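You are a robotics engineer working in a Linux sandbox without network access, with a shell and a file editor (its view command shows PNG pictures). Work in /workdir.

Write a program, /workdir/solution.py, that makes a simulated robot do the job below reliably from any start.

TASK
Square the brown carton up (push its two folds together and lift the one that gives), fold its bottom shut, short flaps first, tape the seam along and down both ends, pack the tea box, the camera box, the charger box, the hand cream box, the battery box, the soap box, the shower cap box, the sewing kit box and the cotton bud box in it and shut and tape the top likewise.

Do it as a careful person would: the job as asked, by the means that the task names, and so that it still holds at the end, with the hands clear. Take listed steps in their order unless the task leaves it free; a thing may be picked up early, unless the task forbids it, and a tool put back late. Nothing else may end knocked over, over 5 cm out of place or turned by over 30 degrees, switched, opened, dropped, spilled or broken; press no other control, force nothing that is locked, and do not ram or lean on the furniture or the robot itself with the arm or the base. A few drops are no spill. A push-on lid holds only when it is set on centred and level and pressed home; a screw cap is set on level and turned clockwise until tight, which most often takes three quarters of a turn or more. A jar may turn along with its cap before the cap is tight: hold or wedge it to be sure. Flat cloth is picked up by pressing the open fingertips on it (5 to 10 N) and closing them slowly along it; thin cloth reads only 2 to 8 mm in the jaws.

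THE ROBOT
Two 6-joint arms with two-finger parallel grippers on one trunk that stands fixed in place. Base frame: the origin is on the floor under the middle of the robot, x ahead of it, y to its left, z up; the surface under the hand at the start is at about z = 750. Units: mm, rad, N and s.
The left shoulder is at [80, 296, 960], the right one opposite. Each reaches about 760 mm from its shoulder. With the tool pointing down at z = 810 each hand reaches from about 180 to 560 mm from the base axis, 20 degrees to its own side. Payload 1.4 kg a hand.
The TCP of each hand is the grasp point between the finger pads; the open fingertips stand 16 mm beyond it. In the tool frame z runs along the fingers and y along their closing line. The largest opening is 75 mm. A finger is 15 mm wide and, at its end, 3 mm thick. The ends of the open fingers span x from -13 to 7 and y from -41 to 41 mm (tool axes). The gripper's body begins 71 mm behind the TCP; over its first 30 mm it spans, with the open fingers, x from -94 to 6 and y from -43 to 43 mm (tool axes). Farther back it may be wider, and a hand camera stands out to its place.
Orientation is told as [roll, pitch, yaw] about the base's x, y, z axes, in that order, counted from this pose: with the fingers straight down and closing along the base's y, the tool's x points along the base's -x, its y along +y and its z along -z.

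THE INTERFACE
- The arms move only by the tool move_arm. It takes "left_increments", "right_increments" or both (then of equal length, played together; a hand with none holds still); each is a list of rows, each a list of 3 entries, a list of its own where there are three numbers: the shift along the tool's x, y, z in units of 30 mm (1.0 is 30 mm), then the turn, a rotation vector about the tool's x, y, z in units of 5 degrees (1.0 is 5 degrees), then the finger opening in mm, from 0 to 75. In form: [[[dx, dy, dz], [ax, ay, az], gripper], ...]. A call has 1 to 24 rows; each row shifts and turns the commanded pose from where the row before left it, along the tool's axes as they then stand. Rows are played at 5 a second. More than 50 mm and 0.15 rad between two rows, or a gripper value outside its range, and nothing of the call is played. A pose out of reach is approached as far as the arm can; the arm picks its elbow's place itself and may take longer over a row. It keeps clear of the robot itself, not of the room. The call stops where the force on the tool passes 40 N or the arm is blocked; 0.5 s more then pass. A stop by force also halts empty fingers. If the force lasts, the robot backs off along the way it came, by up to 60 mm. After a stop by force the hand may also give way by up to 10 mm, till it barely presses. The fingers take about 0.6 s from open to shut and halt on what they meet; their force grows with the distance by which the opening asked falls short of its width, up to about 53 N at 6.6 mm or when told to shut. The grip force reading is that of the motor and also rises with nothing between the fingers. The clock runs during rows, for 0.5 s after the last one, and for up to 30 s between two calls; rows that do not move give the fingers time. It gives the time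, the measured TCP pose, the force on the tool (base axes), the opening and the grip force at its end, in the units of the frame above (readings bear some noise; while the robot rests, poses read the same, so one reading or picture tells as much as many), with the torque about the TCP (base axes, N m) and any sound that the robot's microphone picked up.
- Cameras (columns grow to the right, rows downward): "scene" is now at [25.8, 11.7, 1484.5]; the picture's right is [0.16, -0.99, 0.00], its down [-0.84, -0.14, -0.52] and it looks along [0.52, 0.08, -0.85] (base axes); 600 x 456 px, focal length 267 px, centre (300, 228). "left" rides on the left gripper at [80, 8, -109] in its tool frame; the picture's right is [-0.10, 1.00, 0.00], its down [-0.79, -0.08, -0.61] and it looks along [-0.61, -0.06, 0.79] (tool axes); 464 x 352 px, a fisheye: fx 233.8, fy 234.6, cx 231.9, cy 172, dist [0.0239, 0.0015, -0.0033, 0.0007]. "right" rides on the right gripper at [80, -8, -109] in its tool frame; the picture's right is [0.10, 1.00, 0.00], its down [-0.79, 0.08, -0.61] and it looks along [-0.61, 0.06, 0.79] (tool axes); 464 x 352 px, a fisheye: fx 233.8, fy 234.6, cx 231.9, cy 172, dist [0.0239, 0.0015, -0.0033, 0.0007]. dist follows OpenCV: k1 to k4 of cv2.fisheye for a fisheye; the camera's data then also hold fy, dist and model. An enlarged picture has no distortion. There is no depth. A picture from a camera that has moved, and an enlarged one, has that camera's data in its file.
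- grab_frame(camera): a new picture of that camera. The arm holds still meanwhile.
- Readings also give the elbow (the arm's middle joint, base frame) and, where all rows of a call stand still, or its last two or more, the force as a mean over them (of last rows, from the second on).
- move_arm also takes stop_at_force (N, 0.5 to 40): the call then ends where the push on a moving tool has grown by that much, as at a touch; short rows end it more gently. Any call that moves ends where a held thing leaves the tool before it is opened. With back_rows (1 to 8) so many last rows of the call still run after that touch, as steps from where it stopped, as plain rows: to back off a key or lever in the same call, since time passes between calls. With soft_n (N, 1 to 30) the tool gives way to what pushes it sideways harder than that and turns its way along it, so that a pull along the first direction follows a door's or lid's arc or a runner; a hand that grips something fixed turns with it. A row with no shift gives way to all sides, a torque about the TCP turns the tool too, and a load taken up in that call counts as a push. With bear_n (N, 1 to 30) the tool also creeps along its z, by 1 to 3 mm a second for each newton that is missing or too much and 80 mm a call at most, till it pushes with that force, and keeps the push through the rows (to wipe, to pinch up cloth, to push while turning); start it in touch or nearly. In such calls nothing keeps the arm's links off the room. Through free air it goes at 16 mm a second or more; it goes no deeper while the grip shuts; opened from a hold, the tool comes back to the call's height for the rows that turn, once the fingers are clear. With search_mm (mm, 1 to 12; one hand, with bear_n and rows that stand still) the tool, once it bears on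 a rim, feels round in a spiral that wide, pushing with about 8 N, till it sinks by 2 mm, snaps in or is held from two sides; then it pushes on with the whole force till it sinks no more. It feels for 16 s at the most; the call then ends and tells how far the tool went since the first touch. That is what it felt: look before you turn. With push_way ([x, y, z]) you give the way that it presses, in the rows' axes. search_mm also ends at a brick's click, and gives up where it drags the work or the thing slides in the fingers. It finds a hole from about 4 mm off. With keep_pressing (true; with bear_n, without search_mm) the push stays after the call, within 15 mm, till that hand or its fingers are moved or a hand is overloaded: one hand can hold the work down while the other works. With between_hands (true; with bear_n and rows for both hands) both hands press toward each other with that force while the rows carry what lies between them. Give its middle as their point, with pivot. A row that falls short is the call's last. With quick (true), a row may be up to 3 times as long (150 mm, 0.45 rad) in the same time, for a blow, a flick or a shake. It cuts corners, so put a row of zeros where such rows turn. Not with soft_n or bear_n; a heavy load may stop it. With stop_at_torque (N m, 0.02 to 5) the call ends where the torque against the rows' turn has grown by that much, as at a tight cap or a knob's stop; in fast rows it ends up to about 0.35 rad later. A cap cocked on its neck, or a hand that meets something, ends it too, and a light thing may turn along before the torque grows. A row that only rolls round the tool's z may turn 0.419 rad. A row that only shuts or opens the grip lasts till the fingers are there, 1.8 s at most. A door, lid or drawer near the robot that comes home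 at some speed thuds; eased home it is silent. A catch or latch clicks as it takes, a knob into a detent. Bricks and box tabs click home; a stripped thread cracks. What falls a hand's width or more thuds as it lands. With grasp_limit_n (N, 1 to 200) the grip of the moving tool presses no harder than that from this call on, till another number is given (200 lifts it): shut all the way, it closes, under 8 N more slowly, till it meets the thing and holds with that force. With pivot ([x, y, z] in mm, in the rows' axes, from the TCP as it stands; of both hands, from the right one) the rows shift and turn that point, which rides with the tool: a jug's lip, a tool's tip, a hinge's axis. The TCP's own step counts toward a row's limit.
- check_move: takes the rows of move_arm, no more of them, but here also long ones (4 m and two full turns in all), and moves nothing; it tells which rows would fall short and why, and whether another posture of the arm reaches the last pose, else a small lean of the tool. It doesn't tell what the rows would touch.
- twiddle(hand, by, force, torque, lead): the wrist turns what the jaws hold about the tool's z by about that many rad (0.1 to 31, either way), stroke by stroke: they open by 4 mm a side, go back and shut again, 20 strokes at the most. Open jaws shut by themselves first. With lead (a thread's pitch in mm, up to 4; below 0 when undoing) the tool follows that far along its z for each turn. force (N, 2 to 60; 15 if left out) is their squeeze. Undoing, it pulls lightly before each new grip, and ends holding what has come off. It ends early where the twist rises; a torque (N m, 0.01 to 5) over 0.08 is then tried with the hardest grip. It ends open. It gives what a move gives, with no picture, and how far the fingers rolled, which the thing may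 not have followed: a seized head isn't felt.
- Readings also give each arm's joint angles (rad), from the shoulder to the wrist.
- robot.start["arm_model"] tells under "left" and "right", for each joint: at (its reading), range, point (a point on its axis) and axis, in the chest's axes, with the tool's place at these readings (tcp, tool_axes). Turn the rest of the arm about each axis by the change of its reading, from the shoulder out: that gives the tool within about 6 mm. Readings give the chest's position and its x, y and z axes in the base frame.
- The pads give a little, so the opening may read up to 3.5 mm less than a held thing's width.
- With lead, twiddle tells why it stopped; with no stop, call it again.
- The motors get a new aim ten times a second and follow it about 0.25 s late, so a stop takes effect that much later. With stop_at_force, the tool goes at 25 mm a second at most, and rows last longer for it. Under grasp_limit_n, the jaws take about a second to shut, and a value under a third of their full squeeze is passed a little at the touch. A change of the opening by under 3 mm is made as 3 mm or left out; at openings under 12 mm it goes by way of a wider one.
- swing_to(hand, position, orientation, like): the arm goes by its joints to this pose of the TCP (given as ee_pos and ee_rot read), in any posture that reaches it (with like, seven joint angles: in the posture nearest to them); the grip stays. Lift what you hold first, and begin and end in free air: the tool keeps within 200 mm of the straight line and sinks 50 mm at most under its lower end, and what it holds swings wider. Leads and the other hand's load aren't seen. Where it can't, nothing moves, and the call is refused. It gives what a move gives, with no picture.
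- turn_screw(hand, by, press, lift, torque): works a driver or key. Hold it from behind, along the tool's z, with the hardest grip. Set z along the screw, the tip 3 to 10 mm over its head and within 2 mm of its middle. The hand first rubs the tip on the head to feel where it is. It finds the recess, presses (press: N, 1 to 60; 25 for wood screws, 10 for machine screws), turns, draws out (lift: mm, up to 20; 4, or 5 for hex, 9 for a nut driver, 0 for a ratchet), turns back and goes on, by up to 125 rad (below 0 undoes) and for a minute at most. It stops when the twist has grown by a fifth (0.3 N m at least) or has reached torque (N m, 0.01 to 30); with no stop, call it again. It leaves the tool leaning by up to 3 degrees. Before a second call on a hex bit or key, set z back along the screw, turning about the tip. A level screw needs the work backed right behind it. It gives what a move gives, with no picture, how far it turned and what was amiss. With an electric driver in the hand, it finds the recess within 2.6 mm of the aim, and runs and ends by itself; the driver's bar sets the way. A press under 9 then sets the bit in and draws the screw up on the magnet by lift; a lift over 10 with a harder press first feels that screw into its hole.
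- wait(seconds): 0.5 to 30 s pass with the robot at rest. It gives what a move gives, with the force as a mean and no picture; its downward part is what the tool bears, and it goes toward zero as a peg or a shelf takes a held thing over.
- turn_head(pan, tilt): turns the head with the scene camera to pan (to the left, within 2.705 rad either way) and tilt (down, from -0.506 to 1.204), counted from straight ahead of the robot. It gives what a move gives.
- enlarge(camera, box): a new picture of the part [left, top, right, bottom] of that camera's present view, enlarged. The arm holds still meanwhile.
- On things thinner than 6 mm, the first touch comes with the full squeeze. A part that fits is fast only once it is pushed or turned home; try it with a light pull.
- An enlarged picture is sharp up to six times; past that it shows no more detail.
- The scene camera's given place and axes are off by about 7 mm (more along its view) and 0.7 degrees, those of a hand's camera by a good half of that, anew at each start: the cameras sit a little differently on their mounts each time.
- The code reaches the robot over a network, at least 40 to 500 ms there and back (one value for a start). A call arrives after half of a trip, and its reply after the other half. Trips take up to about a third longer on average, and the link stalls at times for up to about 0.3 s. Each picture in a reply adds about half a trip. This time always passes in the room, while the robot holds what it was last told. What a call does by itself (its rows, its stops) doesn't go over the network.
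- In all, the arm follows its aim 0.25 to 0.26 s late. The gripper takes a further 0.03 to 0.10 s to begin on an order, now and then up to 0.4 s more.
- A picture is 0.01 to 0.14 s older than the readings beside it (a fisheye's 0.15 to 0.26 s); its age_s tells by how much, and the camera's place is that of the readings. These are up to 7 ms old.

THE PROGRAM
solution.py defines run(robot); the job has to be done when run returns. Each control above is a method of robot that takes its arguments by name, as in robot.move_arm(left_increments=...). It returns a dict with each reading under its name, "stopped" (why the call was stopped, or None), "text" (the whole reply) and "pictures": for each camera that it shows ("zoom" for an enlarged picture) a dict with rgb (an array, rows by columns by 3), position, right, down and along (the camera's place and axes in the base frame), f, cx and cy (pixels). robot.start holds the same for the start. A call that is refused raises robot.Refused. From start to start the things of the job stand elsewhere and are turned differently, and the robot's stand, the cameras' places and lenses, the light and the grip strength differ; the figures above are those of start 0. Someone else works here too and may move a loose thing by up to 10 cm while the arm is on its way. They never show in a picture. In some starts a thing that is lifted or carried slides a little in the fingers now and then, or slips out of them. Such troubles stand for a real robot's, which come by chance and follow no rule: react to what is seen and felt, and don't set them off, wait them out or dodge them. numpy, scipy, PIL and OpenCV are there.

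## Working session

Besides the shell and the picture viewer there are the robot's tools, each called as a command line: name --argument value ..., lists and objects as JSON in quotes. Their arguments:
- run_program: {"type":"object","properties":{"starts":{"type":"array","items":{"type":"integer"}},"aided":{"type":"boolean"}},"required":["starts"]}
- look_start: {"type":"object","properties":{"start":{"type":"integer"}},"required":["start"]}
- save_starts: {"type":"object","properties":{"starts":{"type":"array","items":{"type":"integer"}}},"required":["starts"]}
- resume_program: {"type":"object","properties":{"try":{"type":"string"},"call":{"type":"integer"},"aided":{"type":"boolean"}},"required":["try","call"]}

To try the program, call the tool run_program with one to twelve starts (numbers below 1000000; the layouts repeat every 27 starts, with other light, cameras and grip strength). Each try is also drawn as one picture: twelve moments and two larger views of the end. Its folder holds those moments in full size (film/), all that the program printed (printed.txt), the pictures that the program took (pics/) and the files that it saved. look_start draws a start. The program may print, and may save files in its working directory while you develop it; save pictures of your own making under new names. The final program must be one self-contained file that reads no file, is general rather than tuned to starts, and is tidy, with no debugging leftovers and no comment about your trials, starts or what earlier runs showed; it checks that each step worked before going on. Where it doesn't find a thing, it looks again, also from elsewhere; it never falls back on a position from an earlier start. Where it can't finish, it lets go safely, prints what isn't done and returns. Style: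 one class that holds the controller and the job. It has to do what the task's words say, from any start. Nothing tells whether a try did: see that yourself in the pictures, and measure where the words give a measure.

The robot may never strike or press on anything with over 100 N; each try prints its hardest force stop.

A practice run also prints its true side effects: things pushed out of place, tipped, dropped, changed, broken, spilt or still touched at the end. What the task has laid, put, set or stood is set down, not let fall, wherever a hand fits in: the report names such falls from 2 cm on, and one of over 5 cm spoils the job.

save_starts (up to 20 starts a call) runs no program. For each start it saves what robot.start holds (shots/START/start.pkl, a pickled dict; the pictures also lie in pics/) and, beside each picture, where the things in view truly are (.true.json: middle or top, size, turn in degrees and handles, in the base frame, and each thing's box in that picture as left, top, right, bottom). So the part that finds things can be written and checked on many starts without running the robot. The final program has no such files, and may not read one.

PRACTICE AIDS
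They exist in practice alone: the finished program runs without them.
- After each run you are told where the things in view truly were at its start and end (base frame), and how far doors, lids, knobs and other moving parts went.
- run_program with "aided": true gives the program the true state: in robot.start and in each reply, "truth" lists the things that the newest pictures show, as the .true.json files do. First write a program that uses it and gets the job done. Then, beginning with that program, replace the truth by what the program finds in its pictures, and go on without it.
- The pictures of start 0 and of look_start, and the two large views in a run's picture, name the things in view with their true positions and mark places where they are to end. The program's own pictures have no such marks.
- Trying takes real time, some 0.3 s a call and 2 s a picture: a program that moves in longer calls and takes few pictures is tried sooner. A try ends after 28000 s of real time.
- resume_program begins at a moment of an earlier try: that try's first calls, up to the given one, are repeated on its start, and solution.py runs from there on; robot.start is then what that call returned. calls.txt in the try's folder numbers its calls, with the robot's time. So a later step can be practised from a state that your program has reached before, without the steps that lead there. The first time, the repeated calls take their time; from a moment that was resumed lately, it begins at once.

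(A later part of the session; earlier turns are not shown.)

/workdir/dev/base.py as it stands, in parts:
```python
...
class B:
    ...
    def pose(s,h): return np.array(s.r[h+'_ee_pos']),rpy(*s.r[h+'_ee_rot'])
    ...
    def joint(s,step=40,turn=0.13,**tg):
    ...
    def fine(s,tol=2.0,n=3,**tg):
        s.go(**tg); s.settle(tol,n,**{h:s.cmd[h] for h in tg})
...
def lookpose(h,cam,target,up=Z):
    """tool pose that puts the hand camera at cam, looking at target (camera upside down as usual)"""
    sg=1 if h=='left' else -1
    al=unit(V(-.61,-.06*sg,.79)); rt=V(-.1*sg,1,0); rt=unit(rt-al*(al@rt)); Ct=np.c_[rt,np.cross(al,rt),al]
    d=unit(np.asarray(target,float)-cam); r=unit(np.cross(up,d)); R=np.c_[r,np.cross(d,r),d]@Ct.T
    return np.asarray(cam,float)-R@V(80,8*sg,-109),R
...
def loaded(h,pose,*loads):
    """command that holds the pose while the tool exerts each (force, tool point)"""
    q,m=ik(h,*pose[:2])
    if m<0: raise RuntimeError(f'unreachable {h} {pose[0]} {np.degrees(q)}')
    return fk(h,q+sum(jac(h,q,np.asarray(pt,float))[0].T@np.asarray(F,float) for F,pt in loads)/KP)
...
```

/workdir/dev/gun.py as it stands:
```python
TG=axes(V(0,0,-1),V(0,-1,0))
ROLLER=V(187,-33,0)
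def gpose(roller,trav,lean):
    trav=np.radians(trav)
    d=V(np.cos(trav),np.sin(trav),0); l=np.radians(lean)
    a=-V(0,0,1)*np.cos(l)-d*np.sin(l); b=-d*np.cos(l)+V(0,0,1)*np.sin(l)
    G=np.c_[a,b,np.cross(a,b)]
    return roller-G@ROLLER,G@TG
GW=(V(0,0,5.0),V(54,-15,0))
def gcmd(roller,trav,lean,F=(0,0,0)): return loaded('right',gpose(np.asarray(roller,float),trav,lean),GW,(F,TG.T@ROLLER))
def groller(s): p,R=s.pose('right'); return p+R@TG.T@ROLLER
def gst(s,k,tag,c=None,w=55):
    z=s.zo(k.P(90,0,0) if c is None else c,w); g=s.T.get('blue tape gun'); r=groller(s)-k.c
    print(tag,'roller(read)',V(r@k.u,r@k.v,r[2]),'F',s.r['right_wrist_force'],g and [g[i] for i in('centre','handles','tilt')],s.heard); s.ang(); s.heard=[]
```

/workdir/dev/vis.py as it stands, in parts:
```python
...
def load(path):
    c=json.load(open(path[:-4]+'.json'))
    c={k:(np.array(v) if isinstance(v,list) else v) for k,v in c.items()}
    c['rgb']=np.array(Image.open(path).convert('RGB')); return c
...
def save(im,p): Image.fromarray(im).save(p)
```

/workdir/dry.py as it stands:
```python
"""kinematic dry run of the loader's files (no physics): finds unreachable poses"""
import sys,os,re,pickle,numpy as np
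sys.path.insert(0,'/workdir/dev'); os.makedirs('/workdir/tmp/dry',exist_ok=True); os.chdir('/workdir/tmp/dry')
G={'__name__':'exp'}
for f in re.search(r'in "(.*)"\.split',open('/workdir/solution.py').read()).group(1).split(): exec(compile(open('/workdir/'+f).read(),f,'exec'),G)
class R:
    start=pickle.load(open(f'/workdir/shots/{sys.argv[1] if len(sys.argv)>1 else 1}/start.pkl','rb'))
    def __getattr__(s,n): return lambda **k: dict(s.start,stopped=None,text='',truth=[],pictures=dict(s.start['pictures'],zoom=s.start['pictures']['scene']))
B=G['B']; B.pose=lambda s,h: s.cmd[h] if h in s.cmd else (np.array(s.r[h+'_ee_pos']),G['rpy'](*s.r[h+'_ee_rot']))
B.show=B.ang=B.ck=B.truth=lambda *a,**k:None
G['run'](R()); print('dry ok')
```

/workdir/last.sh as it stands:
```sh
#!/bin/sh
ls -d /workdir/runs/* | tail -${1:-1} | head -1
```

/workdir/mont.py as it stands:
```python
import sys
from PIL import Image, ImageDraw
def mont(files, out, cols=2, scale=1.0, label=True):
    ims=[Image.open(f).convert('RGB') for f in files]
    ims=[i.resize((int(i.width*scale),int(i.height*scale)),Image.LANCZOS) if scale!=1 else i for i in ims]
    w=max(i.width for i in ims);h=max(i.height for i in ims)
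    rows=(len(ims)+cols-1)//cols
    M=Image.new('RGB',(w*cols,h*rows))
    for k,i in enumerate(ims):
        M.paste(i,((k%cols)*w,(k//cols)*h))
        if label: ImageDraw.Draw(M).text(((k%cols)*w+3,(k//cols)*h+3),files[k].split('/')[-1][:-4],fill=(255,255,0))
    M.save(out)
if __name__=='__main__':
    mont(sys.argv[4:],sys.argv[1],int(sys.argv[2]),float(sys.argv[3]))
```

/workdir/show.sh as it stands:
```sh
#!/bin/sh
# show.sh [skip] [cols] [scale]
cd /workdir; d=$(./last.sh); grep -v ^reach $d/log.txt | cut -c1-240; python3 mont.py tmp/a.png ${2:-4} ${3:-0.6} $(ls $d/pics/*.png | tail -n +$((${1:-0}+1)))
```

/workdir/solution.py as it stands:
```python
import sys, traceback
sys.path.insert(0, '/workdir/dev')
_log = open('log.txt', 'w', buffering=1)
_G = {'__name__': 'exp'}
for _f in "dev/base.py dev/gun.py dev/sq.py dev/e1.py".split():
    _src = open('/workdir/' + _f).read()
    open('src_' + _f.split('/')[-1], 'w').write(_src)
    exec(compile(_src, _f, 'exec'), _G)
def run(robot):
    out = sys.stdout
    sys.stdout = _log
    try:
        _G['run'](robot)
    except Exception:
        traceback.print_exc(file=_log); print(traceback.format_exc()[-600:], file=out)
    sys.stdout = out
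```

```bash
cd /workdir; ./show.sh 1 4 0.6
```

```text
free roller(read) [45.4 -5.  21.3] F [-0.8, -2.2, 0.0] [[427.0, -149.0, 1099.0], [[424.0, -116.0, 1188.0]], 86] []
    {'Bbf': 90.3, 'lbf': 90.0, 'ltf': -0.0, 'lw': 87.8, 'rbf': 90.0} [[330.0, -107.0, 886.0], -73.0, 90]
top roller(read) [-110.8    4.9   23.8] F [0.0, -6.0, 2.7] [[362.0, 78.0, 1090.0], [[345.0, 151.0, 1148.0]], 88] ['heard: snap, rip, rip, rip', 'heard: rip']
    {'fbf': 90.3, 'lbf': 90.0, 'ltf': -0.0, 'lw': 87.8} [[330.0, -107.0, 886.0], -73.0, 90]
--ck 206  t 270.9
edge roller(read) [-130.5    0.4    3.8] F [-2.3, -6.3, -4.5] [[348.0, 125.0, 1052.0], [[331.0, 209.0, 1094.0]], 87] []
    {'Bw': 92.2, 'fbf': 90.3, 'lbf': 90.0, 'ltf': -0.0, 'lw': 87.8} [[331.0, -111.0, 886.0], -73.0, 90]
wall roller(read) [-130.4    0.8  -15.6] F [0.9, 0.4, -2.4] [[348.0, 123.0, 1034.0], [[330.0, 206.0, 1077.0]], 88] []
    {'Bw': 92.2, 'lbf': 90.0, 'ltf': -0.0, 'lw': 87.8} [[331.0, -111.0, 886.0], -73.0, 90]
wall roller(read) [-130.8    1.   -43.9] F [-0.6, -1.7, -1.2] [[348.0, 123.0, 1006.0], [[330.0, 206.0, 1048.0]], 88] []
    {'Bw': 92.2, 'fbf': 90.3, 'lbf': 90.0, 'ltf': -0.0, 'lw': 87.8} [[331.0, -111.0, 886.0], -73.0, 90]
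--ck 215  t 277.9
cut roller(read) [-128.6    2.   -51. ] F [0.6, 5.4, -4.6] [[369.0, 59.0, 1024.0], [[358.0, 115.0, 1101.0]], 87] []
    {'fbf': 90.3, 'lbf': 90.0, 'ltf': -0.0, 'lw': 87.8} [[334.0, -126.0, 886.0], -73.0, 90]
--ck 218  t 282.6
```

View /workdir/tmp/a.png

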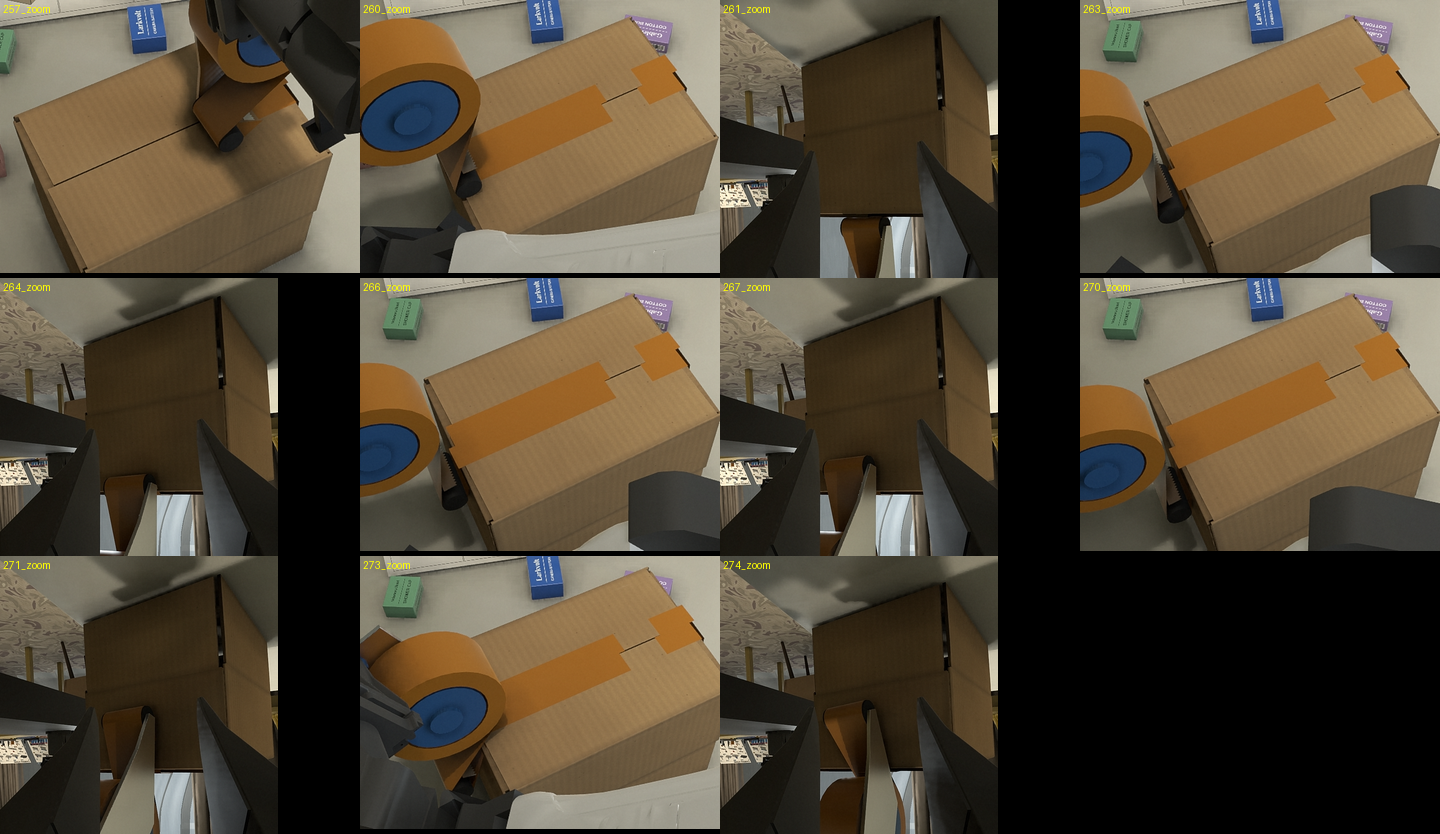

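```bash
cd /workdir; python3 - <<'E'
from PIL import Image
a=Image.open('runs/053_start1/pics/249_zoom.png').crop((180,130,480,360)).resize((600,460),Image.LANCZOS)
b=Image.open('runs/053_start1/pics/251_zoom.png').crop((120,150,420,380)).resize((600,460),Image.LANCZOS)
c=Image.open('runs/054_start1/pics/263_zoom.png').crop((330,40,600,247)).resize((600,460),Image.LANCZOS)
d=Image.open('runs/054_start1/pics/270_zoom.png').crop((40,160,310,420)).resize((480,460),Image.LANCZOS)
m=Image.new('RGB',(1200,920)); m.paste(a,(0,0)); m.paste(b,(600,0)); m.paste(c,(0,460)); m.paste(d,(600,460)); m.save('tmp/a.png')
E
tail -32 runs/054_start1/calls.txt | tr '\n' ';'
```

```text
187 248.0 s move_arm;188 248.1 s grab_frame;189 248.2 s grab_frame;190 250.2 s move_arm;191 250.2 s enlarge;192 252.1 s move_arm;193 252.1 s enlarge;194 255.1 s move_arm;195 255.2 s enlarge;196 257.0 s move_arm;197 257.1 s enlarge;198 258.7 s move_arm;199 258.8 s enlarge;200 261.0 s move_arm;201 263.1 s move_arm;202 263.1 s enlarge;203 268.5 s move_arm;204 270.9 s move_arm;205 271.0 s enlarge;206 271.1 s enlarge;207 273.9 s move_arm;208 274.0 s enlarge;209 274.1 s enlarge;210 275.9 s move_arm;211 275.9 s enlarge;212 276.0 s enlarge;213 277.9 s move_arm;214 277.9 s enlarge;215 278.0 s enlarge;216 282.6 s move_arm;217 282.7 s enlarge;218 282.8 s enlarge;
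```

View /workdir/tmp/a.png

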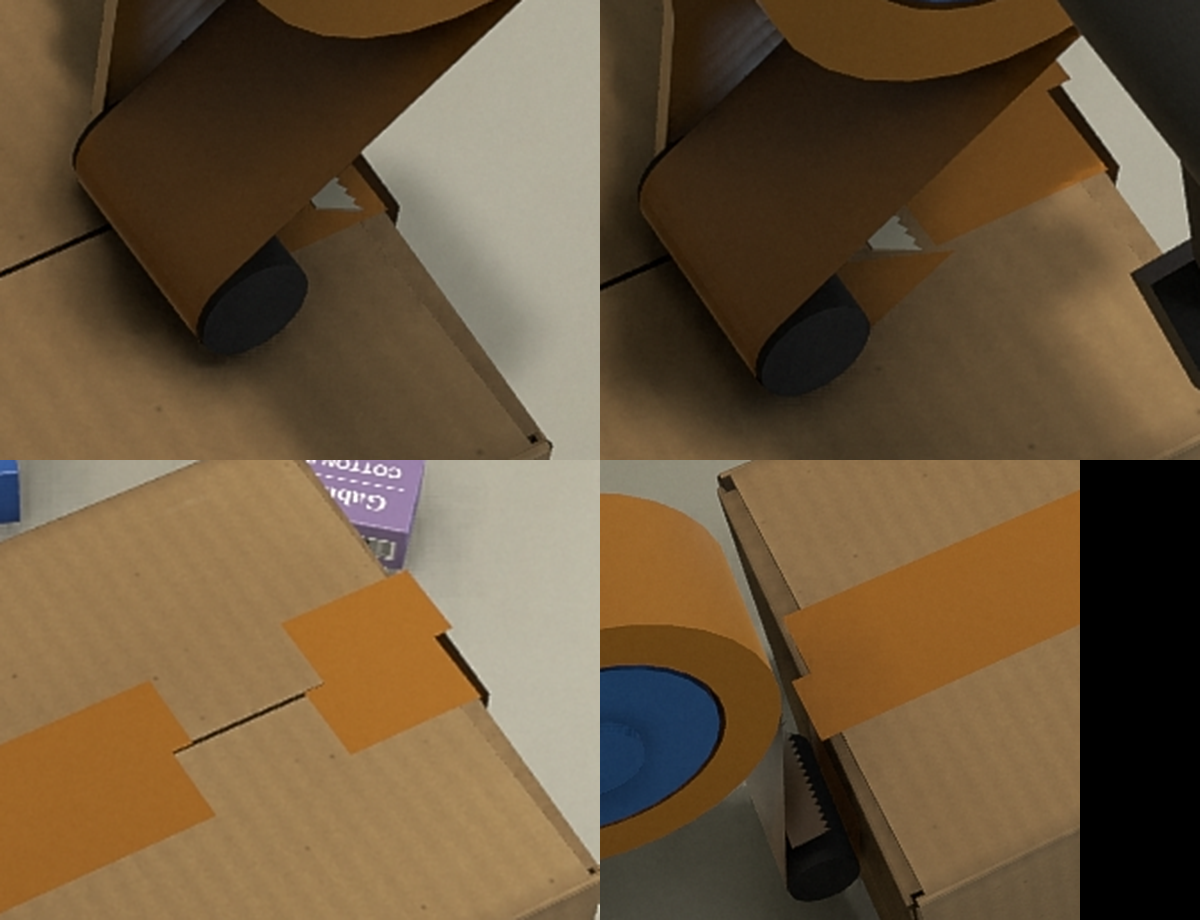

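```bash
cd /workdir
cat > dev/e1.py <<'E'
def run(robot):
    s=B(robot,(53,199)); k=K(s); k.set((413,-82,932),17)
    G=lambda a,z,l,Fu=0,Fz=0,b=0: gcmd(k.P(a,b,z),107,l,k.u*Fu+Z*Fz)
    def st(t):
        r=groller(s)-k.c; print(t,V(r@k.u,r@k.v,r[2]),s.r['right_wrist_force'],s.r['right_wrist_torque'],s.heard); s.heard=[]
    for F in (10,12,14): s.go(right=G(50,24,12,-1,-F)); st(F)
    s.go(left=[k.Ls(-80,0,30,30,50),k.Ls(-200,0,80,30,50)]); s.joint(left=lookpose('left',V(470,330,900),k.P(-120,0,-20))); st('free')
    for i in range(1,15):
        s.go(step=8,right=G(50-11*i,24,12,-1,-14+i)); st((50-11*i,14-i))
    s.go(step=8,right=G(-104,50,12)); st('up'); s.go(step=8,right=G(-104,80,12)); st('up'); s.go(step=8,right=G(-104,120,12)); st('up'); s.go(step=8,right=G(-104,180,12)); st('up')
    gst(s,k,'end',k.P(0,0,0),75); s.ck()
E
python3 dry.py 1 | grep -v '0. 0. 0.' | tail -1
```

```text
dry ok
```

resume_program --try "runs/053_start1" --call 199 --aided true

```text
start 1: the program ran to its end; ended at 286 s after 24 calls; force stops 0; side effects: post gun is still touched; picture: runs/055_start1/film.png
truly, at the start (base frame, mm): brown carton middle [470.0, -60.0, 752.0], turned -90.0 degrees; tea box middle [409.0, 318.0, 773.0], turned -147.0 degrees; brown carton inside top [425.0, -60.0, 838.0], turned -90.0 degrees; camera box middle [517.0, 304.0, 772.0], turned 94.0 degrees; charger box middle [616.0, 211.0, 767.0], turned -134.0 degrees; hand cream box middle [540.0, 130.0, 768.0], turned -87.0 degrees; battery box middle [711.0, -104.0, 764.0], turned -3.0 degrees; soap box middle [449.0, 214.0, 762.0], turned 11.0 degrees; shower cap box middle [713.0, 95.0, 762.0], turned -14.0 degrees; sewing kit box middle [340.0, 221.0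, 760.0], turned 140.0 degrees; cotton bud box middle [660.0, -239.0, 761.0], turned 65.0 degrees; blue tape gun middle [488.0, -461.0, 779.0], turned 2.0 degrees; brown carton back bottom flap middle [376.0, -230.0, 762.0], turned to 0.0 degrees (shut 90.0, open 0.0); brown carton left bottom flap middle [380.0, -25.0, 759.0], turned to 0.0 degrees (shut 90.0, open 0.0); brown carton left wall middle [470.0, -25.0, 759.0], turned to 2.0 degrees (shut 90.0, open 0.0); brown carton front bottom flap middle [376.0, -60.0, 752.0], turned to 0.0 degrees (shut 90.0, open 0.0)
truly, at the end (base frame, mm): brown carton middle [330.0, -107.0, 886.0], turned -73.0 degrees; tea box middle [409.0, 318.0, 773.0], turned -147.0 degrees; brown carton inside top [413.0, -82.0, 931.0], turned -73.0 degrees; camera box middle [517.0, 304.0, 772.0], turned 94.0 degrees; charger box middle [616.0, 211.0, 767.0], turned -134.0 degrees; hand cream box middle [540.0, 130.0, 768.0], turned -87.0 degrees; battery box middle [711.0, -104.0, 764.0], turned -3.0 degrees; soap box middle [449.0, 214.0, 762.0], turned 11.0 degrees; shower cap box middle [713.0, 95.0, 762.0], turned -14.0 degrees; sewing kit box middle [340.0, 221.0, 760.0], turned 140.0 degrees; blue tape gun middle [384.0, -2.0, 1259.0], turned -72.0 degrees; brown carton left wall middle [378.0, 32.0, 886.0], turned to 87.7 degrees (shut 90.0, open 0.0); brown carton left top flap middle [378.0, 32.0, 797.0], turned to -0.0 degrees (shut 90.0, open 0.0); brown carton left bottom flap middle [389.0, -10.0, 933.0], turned to 90.0 degrees (shut 90.0, open 0.0); brown carton back wall middle [498.0, -62.0, 886.0], turned to 92.3 degrees (shut 90.0, open 0.0); brown carton back bottom flap middle [457.0, -75.0, 937.0], turned to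 90.2 degrees (shut 90.0, open 0.0)
truly, parts that move: brown carton back bottom flap turns from 90 (shut) to 0 (open) degrees: 0 at the start, 0 to 90.3 on the way, 90.2 at the end; brown carton left bottom flap turns from 90 (shut) to 0 (open) degrees: 0 at the start, 0 to 90 on the way, 90 at the end; brown carton left wall turns from 90 (shut) to 0 (open) degrees: 2 at the start, 2 to 87.8 on the way, 87.7 at the end; brown carton front bottom flap turns from 90 (shut) to 0 (open) degrees: 0 at the start, 0 to 90.3 on the way, 90.3 at the end; brown carton back wall turns from 90 (shut) to 0 (open) degrees: 92.2 at the start, 92.2 to 92.3 on the way, 92.3 at the end; brown carton right bottom flap turns from 90 (shut) to 0 (open) degrees: 90 at the start, 90 to 90 on the way, 90 at the end; brown carton left top flap turns from 90 (shut) to 0 (open) degrees: -0 at the start, -0 to -0 on the way, -0 at the end
```

```bash
cd /workdir; ./show.sh 1 1 1
```

```text
10 [45.8 -5.6 20.5] [-0.6, -1.3, 3.4] [0.0, -0.07, 0.05] []
12 [46.1 -6.1 19.7] [-0.3, -1.6, 7.1] [-0.05, 0.01, 0.05] []
14 [45.8 -7.2 18.6] [-2.2, -1.6, 6.5] [-0.06, -0.07, -0.01] []
free [45.6 -6.9 18.9] [-1.4, -0.3, 7.3] [0.06, 0.03, 0.0] []
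(39, 13) [37.4 -6.  19.6] [-0.7, -1.0, 8.2] [-0.05, 0.06, -0.06] []
(28, 12) [26.4 -5.5 20. ] [1.0, -1.3, 7.7] [-0.09, 0.01, 0.05] []
(17, 11) [15.3 -4.3 20.1] [-0.5, -2.7, 3.7] [-0.01, -0.09, 0.06] []
(6, 10) [ 4.2 -4.5 20.6] [-0.6, -3.6, 1.0] [0.05, -0.15, 0.05] []
(-5, 9) [-7.9 -4.6 21. ] [-1.5, -4.1, -0.9] [0.08, -0.18, 0.05] ['heard: snap']
(-16, 8) [-19.7  -4.1  21.5] [-1.1, -2.8, 0.1] [0.05, -0.02, 0.04] []
(-27, 7) [-30.6  -3.3  21.7] [-0.2, -3.8, 0.8] [-0.01, 0.04, 0.04] []
(-38, 6) [-43.1  -3.3  22.2] [1.1, -2.4, 1.1] [0.07, 0.02, 0.03] []
(-49, 5) [-55.   -3.   22.4] [-1.3, -3.7, -3.1] [0.04, -0.08, 0.06] []
(-60, 4) [-67.1  -1.9  22.6] [-1.1, -2.5, -2.1] [0.11, 0.15, 0.04] []
(-71, 3) [-79.2  -2.7  23.3] [-0.9, -4.9, -4.3] [0.11, -0.01, 0.02] []
(-82, 2) [-90.7  -2.4  23.4] [-3.2, -5.1, -7.7] [0.15, -0.05, 0.05] []
(-93, 1) [-104.4   -1.4   28.7] [-2.9, -6.2, -7.1] [0.03, 0.02, 0.06] []
(-104, 0) [-117.9    2.2   34.3] [-2.0, -6.7, -7.8] [0.1, 0.0, 0.05] []
up [-110.6    3.7   56.7] [0.2, -2.2, -5.9] [0.26, 0.02, 0.0] []
up [-109.9    3.9   86.8] [-0.6, -3.0, -7.6] [0.24, 0.0, 0.07] []
up [-108.5    2.9  131.7] [-1.4, -4.5, -8.1] [0.26, 0.01, 0.09] []
up [-108.3    3.5  191.4] [0.6, -3.1, -8.2] [0.28, 0.01, 0.0] []
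end roller(read) [-108.3    3.5  191.4] F [0.6, -3.1, -8.2] [[384.0, -2.0, 1259.0], [[375.0, 28.0, 1349.0]], 90] []
    {'Bbf': 90.2, 'Bw': 92.3, 'fbf': 90.3, 'lbf': 90.0, 'ltf': -0.0, 'lw': 87.7, 'rbf': 90.0} [[330.0, -107.0, 886.0], -73.0, 90]
--ck 223  t 285.9
```

View /workdir/tmp/a.png

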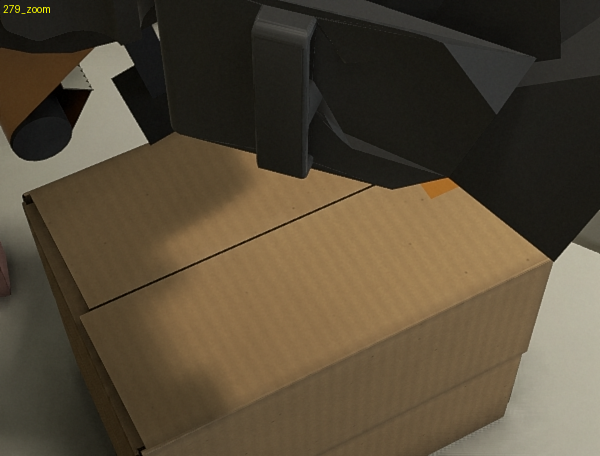

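```bash
cd /workdir
cat >> dev/gun.py <<'E'
def gc(k,a,z,l,Fu=0,Fz=0,b=0,t=0,yw=0):
    r=k.P(a,b,z); p,R=gpose(r,np.degrees(np.arctan2(-k.u[1],-k.u[0]))+yw,l); Q=rv(k.u*np.radians(t))
    return loaded('right',(r+Q@(p-r),Q@R),GW,(k.u*Fu+Z*Fz,TG.T@ROLLER))
def gline(s,k,t):
    r=groller(s)-k.c; ax=s.pose('right')[1][:,2]; print(t,V(r@k.u,r@k.v,r[2]),'axis up %.1f yaw %.1f'%(np.degrees(ax[2]),np.degrees(-ax@k.u)),s.r['right_wrist_force'],[h[7:] for h in s.heard]); s.heard=[]
E
cat > dev/e1.py <<'E'
def run(robot):
    s=B(robot,(53,199)); k=K(s); k.set((413,-82,932),17); gline(s,k,'0')
    s.go(left=[k.Ls(-80,0,30,30,50),k.Ls(-200,0,80,30,50)]); s.joint(left=lookpose('left',V(470,330,1000),k.P(-60,0,0)))
    for i in range(1,14):
        s.go(step=8,right=gc(k,50-12*i,24,12,-1,-9,0,i*1.2)); gline(s,k,i)
    s.go(step=20,right=[gc(k,-104,60,12),gc(k,-104,120,12),gc(k,220,120,12)]); gline(s,k,'up')
    gst(s,k,'end',k.P(0,0,0),75); s.ck()
E
python3 dry.py 1 | grep -v '0. 0. 0.' | tail -3
```

```text
up [234.3  24.3 176.1] axis up 9.2 yaw 0.3 [-0.3, 0.0, -0.2] []
end roller(read) [234.3  24.3 176.1] F [-0.3, 0.0, -0.2] [[427.0, -149.0, 1099.0], [[424.0, -116.0, 1188.0]], 86] []
dry ok
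```

resume_program --try "runs/053_start1" --call 199 --aided true

```text
start 1: the program ran to its end; ended at 282 s after 18 calls; force stops 0; side effects: post gun is still touched; picture: runs/056_start1/film.png
truly, at the start (base frame, mm): brown carton middle [470.0, -60.0, 752.0], turned -90.0 degrees; tea box middle [409.0, 318.0, 773.0], turned -147.0 degrees; brown carton inside top [425.0, -60.0, 838.0], turned -90.0 degrees; camera box middle [517.0, 304.0, 772.0], turned 94.0 degrees; charger box middle [616.0, 211.0, 767.0], turned -134.0 degrees; hand cream box middle [540.0, 130.0, 768.0], turned -87.0 degrees; battery box middle [711.0, -104.0, 764.0], turned -3.0 degrees; soap box middle [449.0, 214.0, 762.0], turned 11.0 degrees; shower cap box middle [713.0, 95.0, 762.0], turned -14.0 degrees; sewing kit box middle [340.0, 221.0, 760.0], turned 140.0 degrees; cotton bud box middle [660.0, -239.0, 761.0], turned 65.0 degrees; blue tape gun middle [488.0, -461.0, 779.0], turned 2.0 degrees; brown carton back bottom flap middle [376.0, -230.0, 762.0], turned to 0.0 degrees (shut 90.0, open 0.0); brown carton left bottom flap middle [380.0, -25.0, 759.0], turned to 0.0 degrees (shut 90.0, open 0.0); brown carton left wall middle [470.0, -25.0, 759.0], turned to 2.0 degrees (shut 90.0, open 0.0); brown carton front bottom flap middle [376.0, -60.0, 752.0], turned to 0.0 degrees (shut 90.0, open 0.0)
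truly, at the end (base frame, mm): brown carton middle [330.0, -107.0, 886.0], turned -73.0 degrees; tea box middle [409.0, 318.0, 773.0], turned -147.0 degrees; brown carton inside top [413.0, -82.0, 931.0], turned -73.0 degrees; camera box middle [517.0, 304.0, 772.0], turned 94.0 degrees; charger box middle [616.0, 211.0, 767.0], turned -134.0 degrees; hand cream box middle [540.0, 130.0, 768.0], turned -87.0 degrees; battery box middle [711.0, -104.0, 764.0], turned -3.0 degrees; soap box middle [449.0, 214.0, 762.0], turned 11.0 degrees; shower cap box middle [713.0, 95.0, 762.0], turned -14.0 degrees; sewing kit box middle [340.0, 221.0, 760.0], turned 140.0 degrees; cotton bud box middle [660.0, -239.0, 761.0], turned 65.0 degrees; blue tape gun middle [479.0, -308.0, 1200.0], turned -93.0 degrees; brown carton left wall middle [378.0, 32.0, 886.0], turned to 87.7 degrees (shut 90.0, open 0.0); brown carton left bottom flap middle [389.0, -10.0, 933.0], turned to 90.0 degrees (shut 90.0, open 0.0); brown carton left top flap middle [378.0, 32.0, 797.0], turned to -0.0 degrees (shut 90.0, open 0.0); brown carton back bottom flap middle [456.0, -75.0, 937.0], turned to 90.2 degrees (shut 90.0, open 0.0)
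truly, parts that move: brown carton back bottom flap turns from 90 (shut) to 0 (open) degrees: 0 at the start, 0 to 90.3 on the way, 90.2 at the end; brown carton left bottom flap turns from 90 (shut) to 0 (open) degrees: 0 at the start, 0 to 90 on the way, 90 at the end; brown carton left wall turns from 90 (shut) to 0 (open) degrees: 2 at the start, 2 to 87.8 on the way, 87.7 at the end; brown carton front bottom flap turns from 90 (shut) to 0 (open) degrees: 0 at the start, 0 to 90.3 on the way, 90.3 at the end; brown carton back wall turns from 90 (shut) to 0 (open) degrees: 92.2 at the start, 92.2 to 92.3 on the way, 92.3 at the end; brown carton right bottom flap turns from 90 (shut) to 0 (open) degrees: 90 at the start, 90 to 90 on the way, 90 at the end; brown carton left top flap turns from 90 (shut) to 0 (open) degrees: -0 at the start, -0 to -0 on the way, -0 at the end
```

```bash
cd /workdir; ./show.sh 1 1 1
```

```text
0 [45.9 -5.2 21.2] axis up -1.0 yaw 0.4 [-2.0, -1.9, 0.6] []
1 [32.1 -6.4 21.2] axis up -0.4 yaw 0.9 [2.0, -0.5, 4.7] []
2 [20.6 -6.2 21.2] axis up 0.8 yaw 0.8 [1.5, -1.6, 5.1] []
3 [ 8.2 -5.4 21.2] axis up 2.2 yaw 0.9 [1.7, -0.5, 4.2] []
4 [-1.5 -6.5 21.2] axis up 3.1 yaw 0.8 [1.0, -1.0, 4.0] []
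5 [-14.5  -5.2  22.2] axis up 4.7 yaw 1.1 [0.1, -1.2, 4.8] ['snap']
6 [-25.6  -4.1  22.9] axis up 5.9 yaw 0.4 [0.5, -0.7, 4.3] []
7 [-39.   -2.8  23.6] axis up 7.4 yaw 0.5 [-0.6, -1.2, 6.1] ['rip']
8 [-49.8  -2.8  24.2] axis up 8.5 yaw 0.6 [0.7, -2.4, 4.9] []
9 [-62.4  -3.   24.8] axis up 9.8 yaw 0.5 [1.0, -1.7, 3.9] ['rip']
10 [-73.8  -2.5  25.5] axis up 11.2 yaw 0.1 [0.0, -1.1, 5.9] []
11 [-86.   -0.5  26.5] axis up 12.7 yaw 0.2 [0.6, -0.8, 5.3] ['rip']
12 [-98.1   0.3  27.3] axis up 14.2 yaw -0.0 [0.7, -2.9, 4.5] []
13 [-109.1    0.5   28.2] axis up 15.5 yaw 0.1 [0.1, -4.4, 5.0] ['rip']
up [220.4  -0.4 124.9] axis up 0.4 yaw -0.1 [-4.7, 1.7, -9.8] ['snap']
end roller(read) [220.4  -0.4 124.9] F [-4.7, 1.7, -9.8] [[479.0, -308.0, 1200.0], [[475.0, -276.0, 1289.0]], 87] []
    {'Bbf': 90.2, 'Bw': 92.3, 'fbf': 90.3, 'lbf': 90.0, 'ltf': -0.0, 'lw': 87.7, 'rbf': 90.0} [[330.0, -107.0, 886.0], -73.0, 90]
--ck 217  t 281.8
```

View /workdir/tmp/a.png

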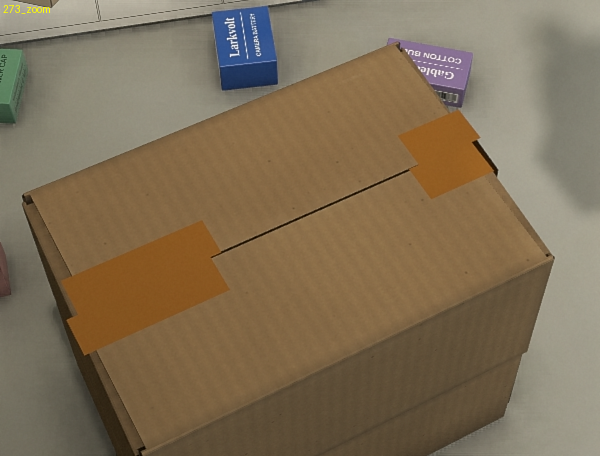

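```bash
cd /workdir
cat > dev/e1.py <<'E'
def run(robot):
    s=B(robot,(52,189)); k=K(s); k.set((413,-82,932),17)
    def G(a,z,l,Fu=0,Fz=0,b=13): return gc(k,a,z,l,Fu,Fz,b,3)
    s.go(step=8,right=[G(160,-68,12,b=4),G(152,-68,12,b=4)]); gline(s,k,'pre')
    for F in (0,1,2,3,4): s.go(right=G(146,-68,12,-F,b=4)); gline(s,k,F)
    s.go(step=8,right=[G(144,-20,12,-4,1,b=4)]); gline(s,k,'wall')
    s.go(step=8,right=[G(144,5,12,-4,1,b=6),G(140,20,12,-3,-2),G(130,24,12,-1,-6)]); gline(s,k,'edge')
    s.go(step=8,right=[G(50,24,12,-1,-8)]); gline(s,k,'top'); s.ck()
    s.go(left=[k.Ls(-80,0,30,30,50),k.Ls(-200,0,80,30,50)]); s.joint(left=lookpose('left',V(470,330,1000),k.P(-60,0,0)))
    for i in range(1,14):
        s.go(step=8,right=G(50-12*i,24,12,0,-8+i*.65)); gline(s,k,(i,round(8-i*.65,1)))
    s.go(step=20,right=[G(-104,60,12),G(-104,120,12),G(220,120,12)]); gline(s,k,'up')
    gst(s,k,'end',k.P(0,0,0),75); s.ck()
E
python3 dry.py 1 | grep -v '0. 0. 0.' | tail -1
```

```text
dry ok
```

resume_program --try "runs/052_start1" --call 189 --aided true

```text
start 1: the program ran to its end; ended at 283 s after 26 calls; force stops 0; side effects: post gun is still touched; picture: runs/057_start1/film.png
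truly, at the start (base frame, mm): brown carton middle [470.0, -60.0, 752.0], turned -90.0 degrees; tea box middle [409.0, 318.0, 773.0], turned -147.0 degrees; brown carton inside top [425.0, -60.0, 838.0], turned -90.0 degrees; camera box middle [517.0, 304.0, 772.0], turned 94.0 degrees; charger box middle [616.0, 211.0, 767.0], turned -134.0 degrees; hand cream box middle [540.0, 130.0, 768.0], turned -87.0 degrees; battery box middle [711.0, -104.0, 764.0], turned -3.0 degrees; soap box middle [449.0, 214.0, 762.0], turned 11.0 degrees; shower cap box middle [713.0, 95.0, 762.0], turned -14.0 degrees; sewing kit box middle [340.0, 221.0, 760.0], turned 140.0 degrees; cotton bud box middle [660.0, -239.0, 761.0], turned 65.0 degrees; blue tape gun middle [488.0, -461.0, 779.0], turned 2.0 degrees; brown carton back bottom flap middle [376.0, -230.0, 762.0], turned to 0.0 degrees (shut 90.0, open 0.0); brown carton left bottom flap middle [380.0, -25.0, 759.0], turned to 0.0 degrees (shut 90.0, open 0.0); brown carton left wall middle [470.0, -25.0, 759.0], turned to 2.0 degrees (shut 90.0, open 0.0); brown carton front bottom flap middle [376.0, -60.0, 752.0], turned to 0.0 degrees (shut 90.0, open 0.0)
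truly, at the end (base frame, mm): brown carton middle [330.0, -107.0, 886.0], turned -73.0 degrees; tea box middle [409.0, 318.0, 773.0], turned -147.0 degrees; brown carton inside top [413.0, -82.0, 931.0], turned -73.0 degrees; camera box middle [517.0, 304.0, 772.0], turned 94.0 degrees; charger box middle [616.0, 211.0, 767.0], turned -134.0 degrees; hand cream box middle [540.0, 130.0, 768.0], turned -87.0 degrees; battery box middle [711.0, -104.0, 764.0], turned -3.0 degrees; soap box middle [449.0, 214.0, 762.0], turned 11.0 degrees; shower cap box middle [713.0, 95.0, 762.0], turned -14.0 degrees; sewing kit box middle [340.0, 221.0, 760.0], turned 140.0 degrees; cotton bud box middle [660.0, -239.0, 761.0], turned 65.0 degrees; blue tape gun middle [483.0, -306.0, 1198.0], turned -76.0 degrees; brown carton left wall middle [378.0, 32.0, 886.0], turned to 87.8 degrees (shut 90.0, open 0.0); brown carton left bottom flap middle [389.0, -10.0, 933.0], turned to 90.0 degrees (shut 90.0, open 0.0); brown carton left top flap middle [378.0, 32.0, 797.0], turned to -0.0 degrees (shut 90.0, open 0.0); brown carton back bottom flap middle [456.0, -75.0, 937.0], turned to 90.3 degrees (shut 90.0, open 0.0)
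truly, parts that move: brown carton back bottom flap turns from 90 (shut) to 0 (open) degrees: 0 at the start, 0 to 90.3 on the way, 90.3 at the end; brown carton left bottom flap turns from 90 (shut) to 0 (open) degrees: 0 at the start, 0 to 90 on the way, 90 at the end; brown carton left wall turns from 90 (shut) to 0 (open) degrees: 2 at the start, 2 to 87.8 on the way, 87.8 at the end; brown carton front bottom flap turns from 90 (shut) to 0 (open) degrees: 0 at the start, 0 to 90.3 on the way, 90.2 at the end; brown carton right bottom flap turns from 90 (shut) to 0 (open) degrees: 90 at the start, 90 to 90 on the way, 90 at the end; brown carton left top flap turns from 90 (shut) to 0 (open) degrees: -0 at the start, -0 to -0 on the way, -0 at the end
```

```bash
cd /workdir; ./show.sh 1 1 1
```

```text
pre [151.8  10.7 -53. ] axis up 4.7 yaw 0.5 [1.3, -0.3, -2.5] []
0 [146.2  10.6 -54.3] axis up 4.5 yaw 0.0 [-0.9, -2.0, -3.0] []
1 [145.1  10.7 -54.2] axis up 4.8 yaw 0.3 [0.2, -0.9, -4.3] []
2 [144.2  10.5 -54.3] axis up 4.7 yaw 0.4 [2.4, -2.5, -4.4] []
3 [143.7  10.7 -54.3] axis up 4.8 yaw 0.4 [1.9, -2.2, -3.9] []
4 [143.1  10.6 -54.5] axis up 4.7 yaw 0.5 [2.3, -2.2, -2.7] []
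wall [143.1  12.3  -8.6] axis up 5.2 yaw 0.4 [3.8, -4.6, -5.4] ['rip']
edge [113.7  11.1  21.6] axis up 2.9 yaw 1.9 [-1.2, -2.0, -0.7] ['rip']
top [46.1  8.9 21.4] axis up 2.3 yaw 0.8 [-1.1, -2.2, 2.6] ['rip, rip']
--ck 198  t 261.8
(1, 7.3) [41.3  8.5 21.7] axis up 2.3 yaw -0.3 [-1.2, -2.8, 0.2] ['rip']
(2, 6.7) [29.5  8.3 21.8] axis up 2.1 yaw -0.6 [-1.7, -2.9, -0.7] []
(3, 6.0) [17.7  8.9 22.3] axis up 2.2 yaw -0.5 [-0.5, -1.2, 0.0] ['rip']
(4, 5.4) [ 5.8  9.1 22.6] axis up 2.2 yaw -0.3 [-0.5, -3.0, -2.2] []
(5, 4.8) [-7.2  8.9 22.7] axis up 2.2 yaw 0.0 [-1.7, -3.2, -1.6] ['rip']
(6, 4.1) [-18.7   9.4  22.9] axis up 2.1 yaw 0.0 [-1.1, -2.7, -2.8] []
(7, 3.5) [-30.2   9.4  23.1] axis up 2.2 yaw 0.2 [-1.7, -3.7, -3.0] []
(8, 2.8) [-43.1  10.5  23.3] axis up 2.5 yaw 0.2 [-1.0, -3.7, -3.4] []
(9, 2.1) [-55.8  10.7  23.6] axis up 2.6 yaw 0.2 [-1.6, -2.9, -3.7] []
(10, 1.5) [-68.9  10.4  24.4] axis up 2.6 yaw 0.2 [0.8, -0.2, -3.0] []
(11, 0.8) [-81.4   9.6  24.1] axis up 2.5 yaw 0.3 [-1.5, -4.0, -6.2] []
(12, 0.2) [-95.8  10.7  28.3] axis up 3.0 yaw 0.4 [-0.9, -3.2, -5.3] []
(13, -0.5) [-110.5   14.5   34.3] axis up 3.9 yaw 0.5 [-1.6, -3.0, -6.0] ['snap']
up [219.3  11.7 124.1] axis up 3.4 yaw -0.1 [-3.6, 1.7, -8.7] []
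end roller(read) [219.3  11.7 124.1] F [-3.6, 1.7, -8.7] [[483.0, -306.0, 1198.0], [[474.0, -276.0, 1288.0]], 90] []
    {'Bbf': 90.3, 'Bw': 92.3, 'fbf': 90.2, 'lbf': 90.0, 'ltf': -0.0, 'lw': 87.8, 'rbf': 90.0} [[330.0, -107.0, 886.0], -73.0, 90]
--ck 215  t 283.2
```

View /workdir/tmp/a.png

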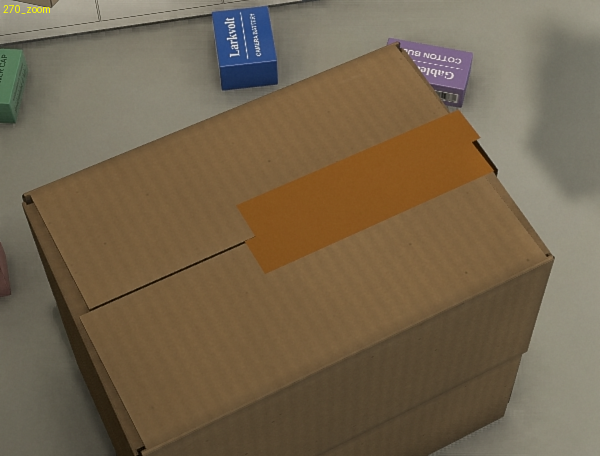

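```bash
cd /workdir
cat dev/ik.py; python3 - <<'E'
import pickle,numpy as np
d=pickle.load(open('/workdir/shots/1/start.pkl','rb')); print(d['arm_model']['left'])
E
```

```text
import numpy as np
LO=np.array([-2.58,-1.536,0.035,-1.536,0.035,-2.059]); HI=np.array([3.02,2.059,3.054,1.536,3.107,2.059])
L1,L2,A2=264.0,np.hypot(245,60),np.arctan2(60,245)
def ik(h,p,R):
    """p (...,3), R (...,3,3) -> q (...,6), margin (rad; <0 unreachable)"""
    sg=1 if h=='left' else -1
    p=np.asarray(p,float); x,z=R[...,0],R[...,2]
    W=p-166.3*z-44*x-np.array([60.2,300.*sg,960.1])
    az=np.arctan2(W[...,1],W[...,0]); c,s=np.cos(az),np.sin(az)
    def loc(v): return v[...,0]*c+v[...,1]*s,-v[...,0]*s+v[...,1]*c,v[...,2]
    zr,zt,zz=loc(z); xr,xt,xz=loc(x)
    psi=np.arcsin(np.clip(zt,-1,1)); phi=np.arctan2(-zz,zr)
    dn=-(xr*np.sin(phi)+xz*np.cos(phi))
    lf=-(xr*np.cos(phi)-xz*np.sin(phi))*np.sin(psi)+xt*np.cos(psi)
    roll=np.arctan2(lf,dn)
    r=np.hypot(W[...,0],W[...,1])-20-74*np.cos(phi); hz=W[...,2]+74*np.sin(phi)
    d=np.hypot(r,hz); ce=(d*d-L1*L1-L2*L2)/(2*L1*L2)
    e=np.arccos(np.clip(ce,-1,1))
    q2=np.arctan2(r,hz)-np.arctan2(L2*np.sin(e),L1+L2*np.cos(e))
    qe=e+A2; qw=phi-q2-qe+np.pi/2
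    qw=(qw+np.pi)%(2*np.pi)-np.pi
    q=np.stack([-sg*az,q2,qe,qw,np.pi/2+sg*psi,-sg*roll],-1)
    m=np.minimum((q-LO).min(-1),(HI-q).min(-1))
    return q,np.minimum(m,(L1+L2-d)/100)
if __name__=='__main__':
    from kin import *
    A=arms(); rng=np.random.default_rng(0); np.set_printoptions(precision=3,suppress=True)
    for h in A:
        for i in range(3):
            q=np.array([0,.5,1.5,0.5,1.57,0])+rng.uniform(-1,1,6)*.8
            p,R=A[h].fk(q); print(h,q,ik(h,p,R))
{'at': [0.27594, 0.22672, 0.0, 1.61146, 1.31685, 1.57987, 0.27297], 'range': [[-2.58309, 3.01942], [-1.53589, 2.05949], [0.0, 0.0], [0.03491, 3.05433], [-1.53589, 1.53589], [0.03491, 3.10669], [-2.05949, 2.05949]], 'point': [[60.0, 300.0, -40.9], [79.2, 294.5, 0.0], [79.2, 294.5, 0.0], [136.3, 278.4, 257.2], [378.9, 209.7, 250.4], [416.0, 199.2, 175.9], [377.6, 210.4, 141.1]], 'axis': [[0.0, 0.0, -1.0], [0.2724, 0.9622, 0.0], [0.0, 0.0, 0.0], [0.2724, 0.9622, 0.0], [0.2724, 0.9622, 0.0], [0.9621, -0.2724, -0.0134], [0.0104, -0.0124, 0.9999]], 'slides': [False, False, False, False, False, False, False], 'tcp': [332.2, 212.2, 10.6], 'tool_axes': [[-0.9999, 0.0029, 0.0105], [0.003, 0.9999, 0.0124], [-0.0104, 0.0124, -0.9999]]}
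```

```bash
cd /workdir; cat > dev/body.py <<'E'
def handpts(o=0):
    S=[]
    for sg in(-1,1):
        S+=[(0,sg*(o/2+1),13,4),(-5,sg*(o/2+3),0,9),(-14,sg*(o/2+5),-18,15),(-8,sg*(o/2+8),-40,15),(-40,sg*(o/2+6),-40,17)]
        S+=[(x,sg*25,-69,19) for x in(-12,-45,-79)]
    S+=[(-44,0,-105,32),(-44,0,-135,34),(20,0,-122,10),(50,0,-122,10),(88,0,-118,18),(-44,0,-170,40),(5,0,-175,40),(-88,0,-175,38)]
    return np.array(S,float)
GUN=np.array([(187,-33,z,13) for z in(-14,14)]+[(175,-6,0,6),(150,-25,12,20),(150,-25,-12,20)]+[(79+30*np.cos(a),29.5+30*np.sin(a),z,25) for a in np.arange(6)*np.pi/3 for z in(-4,4)]+[(x,0,0,16) for x in(-30,-60,-92)],float)
GUN[:,1]*=-1
def spheres(h,p,R,o=0,gun=False):
    q,m=ik(h,p,R); sg=1 if h=='left' else -1
    az=-sg*q[0]; r=V(np.cos(az),np.sin(az),0); e=q[1]+q[2]-A2
    S0=V(60.2,300*sg,960.1)+20*r; E=S0+L1*(r*np.sin(q[1])+Z*np.cos(q[1])); W=E+L2*(r*np.sin(e)+Z*np.cos(e))
    f=q[1]+q[2]; d=r*np.sin(f)+Z*np.cos(f); E2=W-245*d
    A=[np.r_[S0+(E-S0)*t,45] for t in np.linspace(0,1,6)]+[np.r_[E2+(W-E2)*t,45-10*t] for t in np.linspace(0,1,7)]
    Hd=handpts(o)
    if gun: Hd=np.r_[Hd,GUN]
    return np.r_[np.array(A),np.c_[p+Hd[:,:3]@R.T,Hd[:,3]]]
def gap(A,Bb): return (np.linalg.norm(A[:,None,:3]-Bb[None,:,:3],axis=2)-A[:,None,3]-Bb[None,:,3]).min()
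E
cat > tmp/t.py <<'E'
import sys; sys.path.insert(0,'dev')
for f in 'base gun sq body'.split(): exec(open(f'dev/{f}.py').read())
k=K(None)
rng=np.random.default_rng(0)
def best(c,yaw,lean=52):
    k.set((*c,932),yaw)
    Rs=[gpose(k.P(a,0,z),90+yaw,lean) for a,z in((-120,20),(-135,-45))]
    mR=min(ik('right',*w)[1] for w in Rs); SR=np.concatenate([spheres('right',*w,22,True) for w in Rs])
    res=[]
    for i in range(2500):
        a,b=rng.uniform(-90,60),rng.uniform(-20,62); l=rng.uniform(0,50); az=rng.uniform(-180,180); z=V(sn(l)*cs(az),sn(l)*sn(az),-cs(l)); ro=rng.uniform(-180,180)
        R=zx(z,V(cs(ro),sn(ro),0)); p=k.P(a,b,7)-17*z
        if ik('left',p,R)[1]<.15: continue
        S=spheres('left',p,R)
        if (S[:,2]-S[:,3])[14:].min()<930: continue
        res.append((gap(S,SR),a,b,l,az,ro))
    print(c,yaw,'mR %.2f'%mR,np.array(max(res)) if res else None)
for c in((413,-82),(380,-150),(450,-150),(450,-80)):
    for yaw in(17,30,45,60): best(c,yaw)
E
time python3 tmp/t.py
```

```text
(413, -82) 17 mR 0.49 [ -4.8 -45.3  -4.4  39.6 -39.6 133.5]
(413, -82) 30 mR 0.64 [   8.6  -38.3   -6.6   47.9    1.1 -166. ]
(413, -82) 45 mR 0.57 [  29.6  -39.3   59.9   31.   -81.3 -109.2]
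(413, -82) 60 mR 0.30 [  93.7    7.2   26.1   29.9 -112.6 -113. ]
(380, -150) 17 mR 0.45 [   1.5  -62.7   36.2   24.4  -93.9 -116.1]
(380, -150) 30 mR 0.57 [  12.9  -65.4   32.5   47.9 -100.3  127.6]
(380, -150) 45 mR 0.37 [  68.1  -11.    60.7   29.8 -100.8 -119.2]
(380, -150) 60 mR 0.11 [106.9  31.   57.5  38.9 -88.4  88.3]
(450, -150) 17 mR 0.62 [-10.3 -65.7 -18.1  33.3 -35.4 143.4]
(450, -150) 30 mR 0.59 [  4.4 -83.9  55.5  48.4 -85.4 134.4]
(450, -150) 45 mR 0.39 [  28.1  -76.2   45.8   29.5  -99.6 -104.2]
(450, -150) 60 mR 0.13 [ 68.3   4.5  51.1  48.4 -73.3 102.3]
(450, -80) 17 mR 0.57 [ -9.  -45.1  -1.5  38.2 -29.2 100.9]
(450, -80) 30 mR 0.68 [  1.1 -89.8   1.4  36.6  -1.1 131.9]
(450, -80) 45 mR 0.57 [ 32.7 -87.8  55.5  31.6 -98.3 -97.1]
(450, -80) 60 mR 0.32 [  80.5   43.8   58.2   28.2  -66.3 -110.5]
real	0m5.473s
user	0m5.558s
sys	0m0.039s
```

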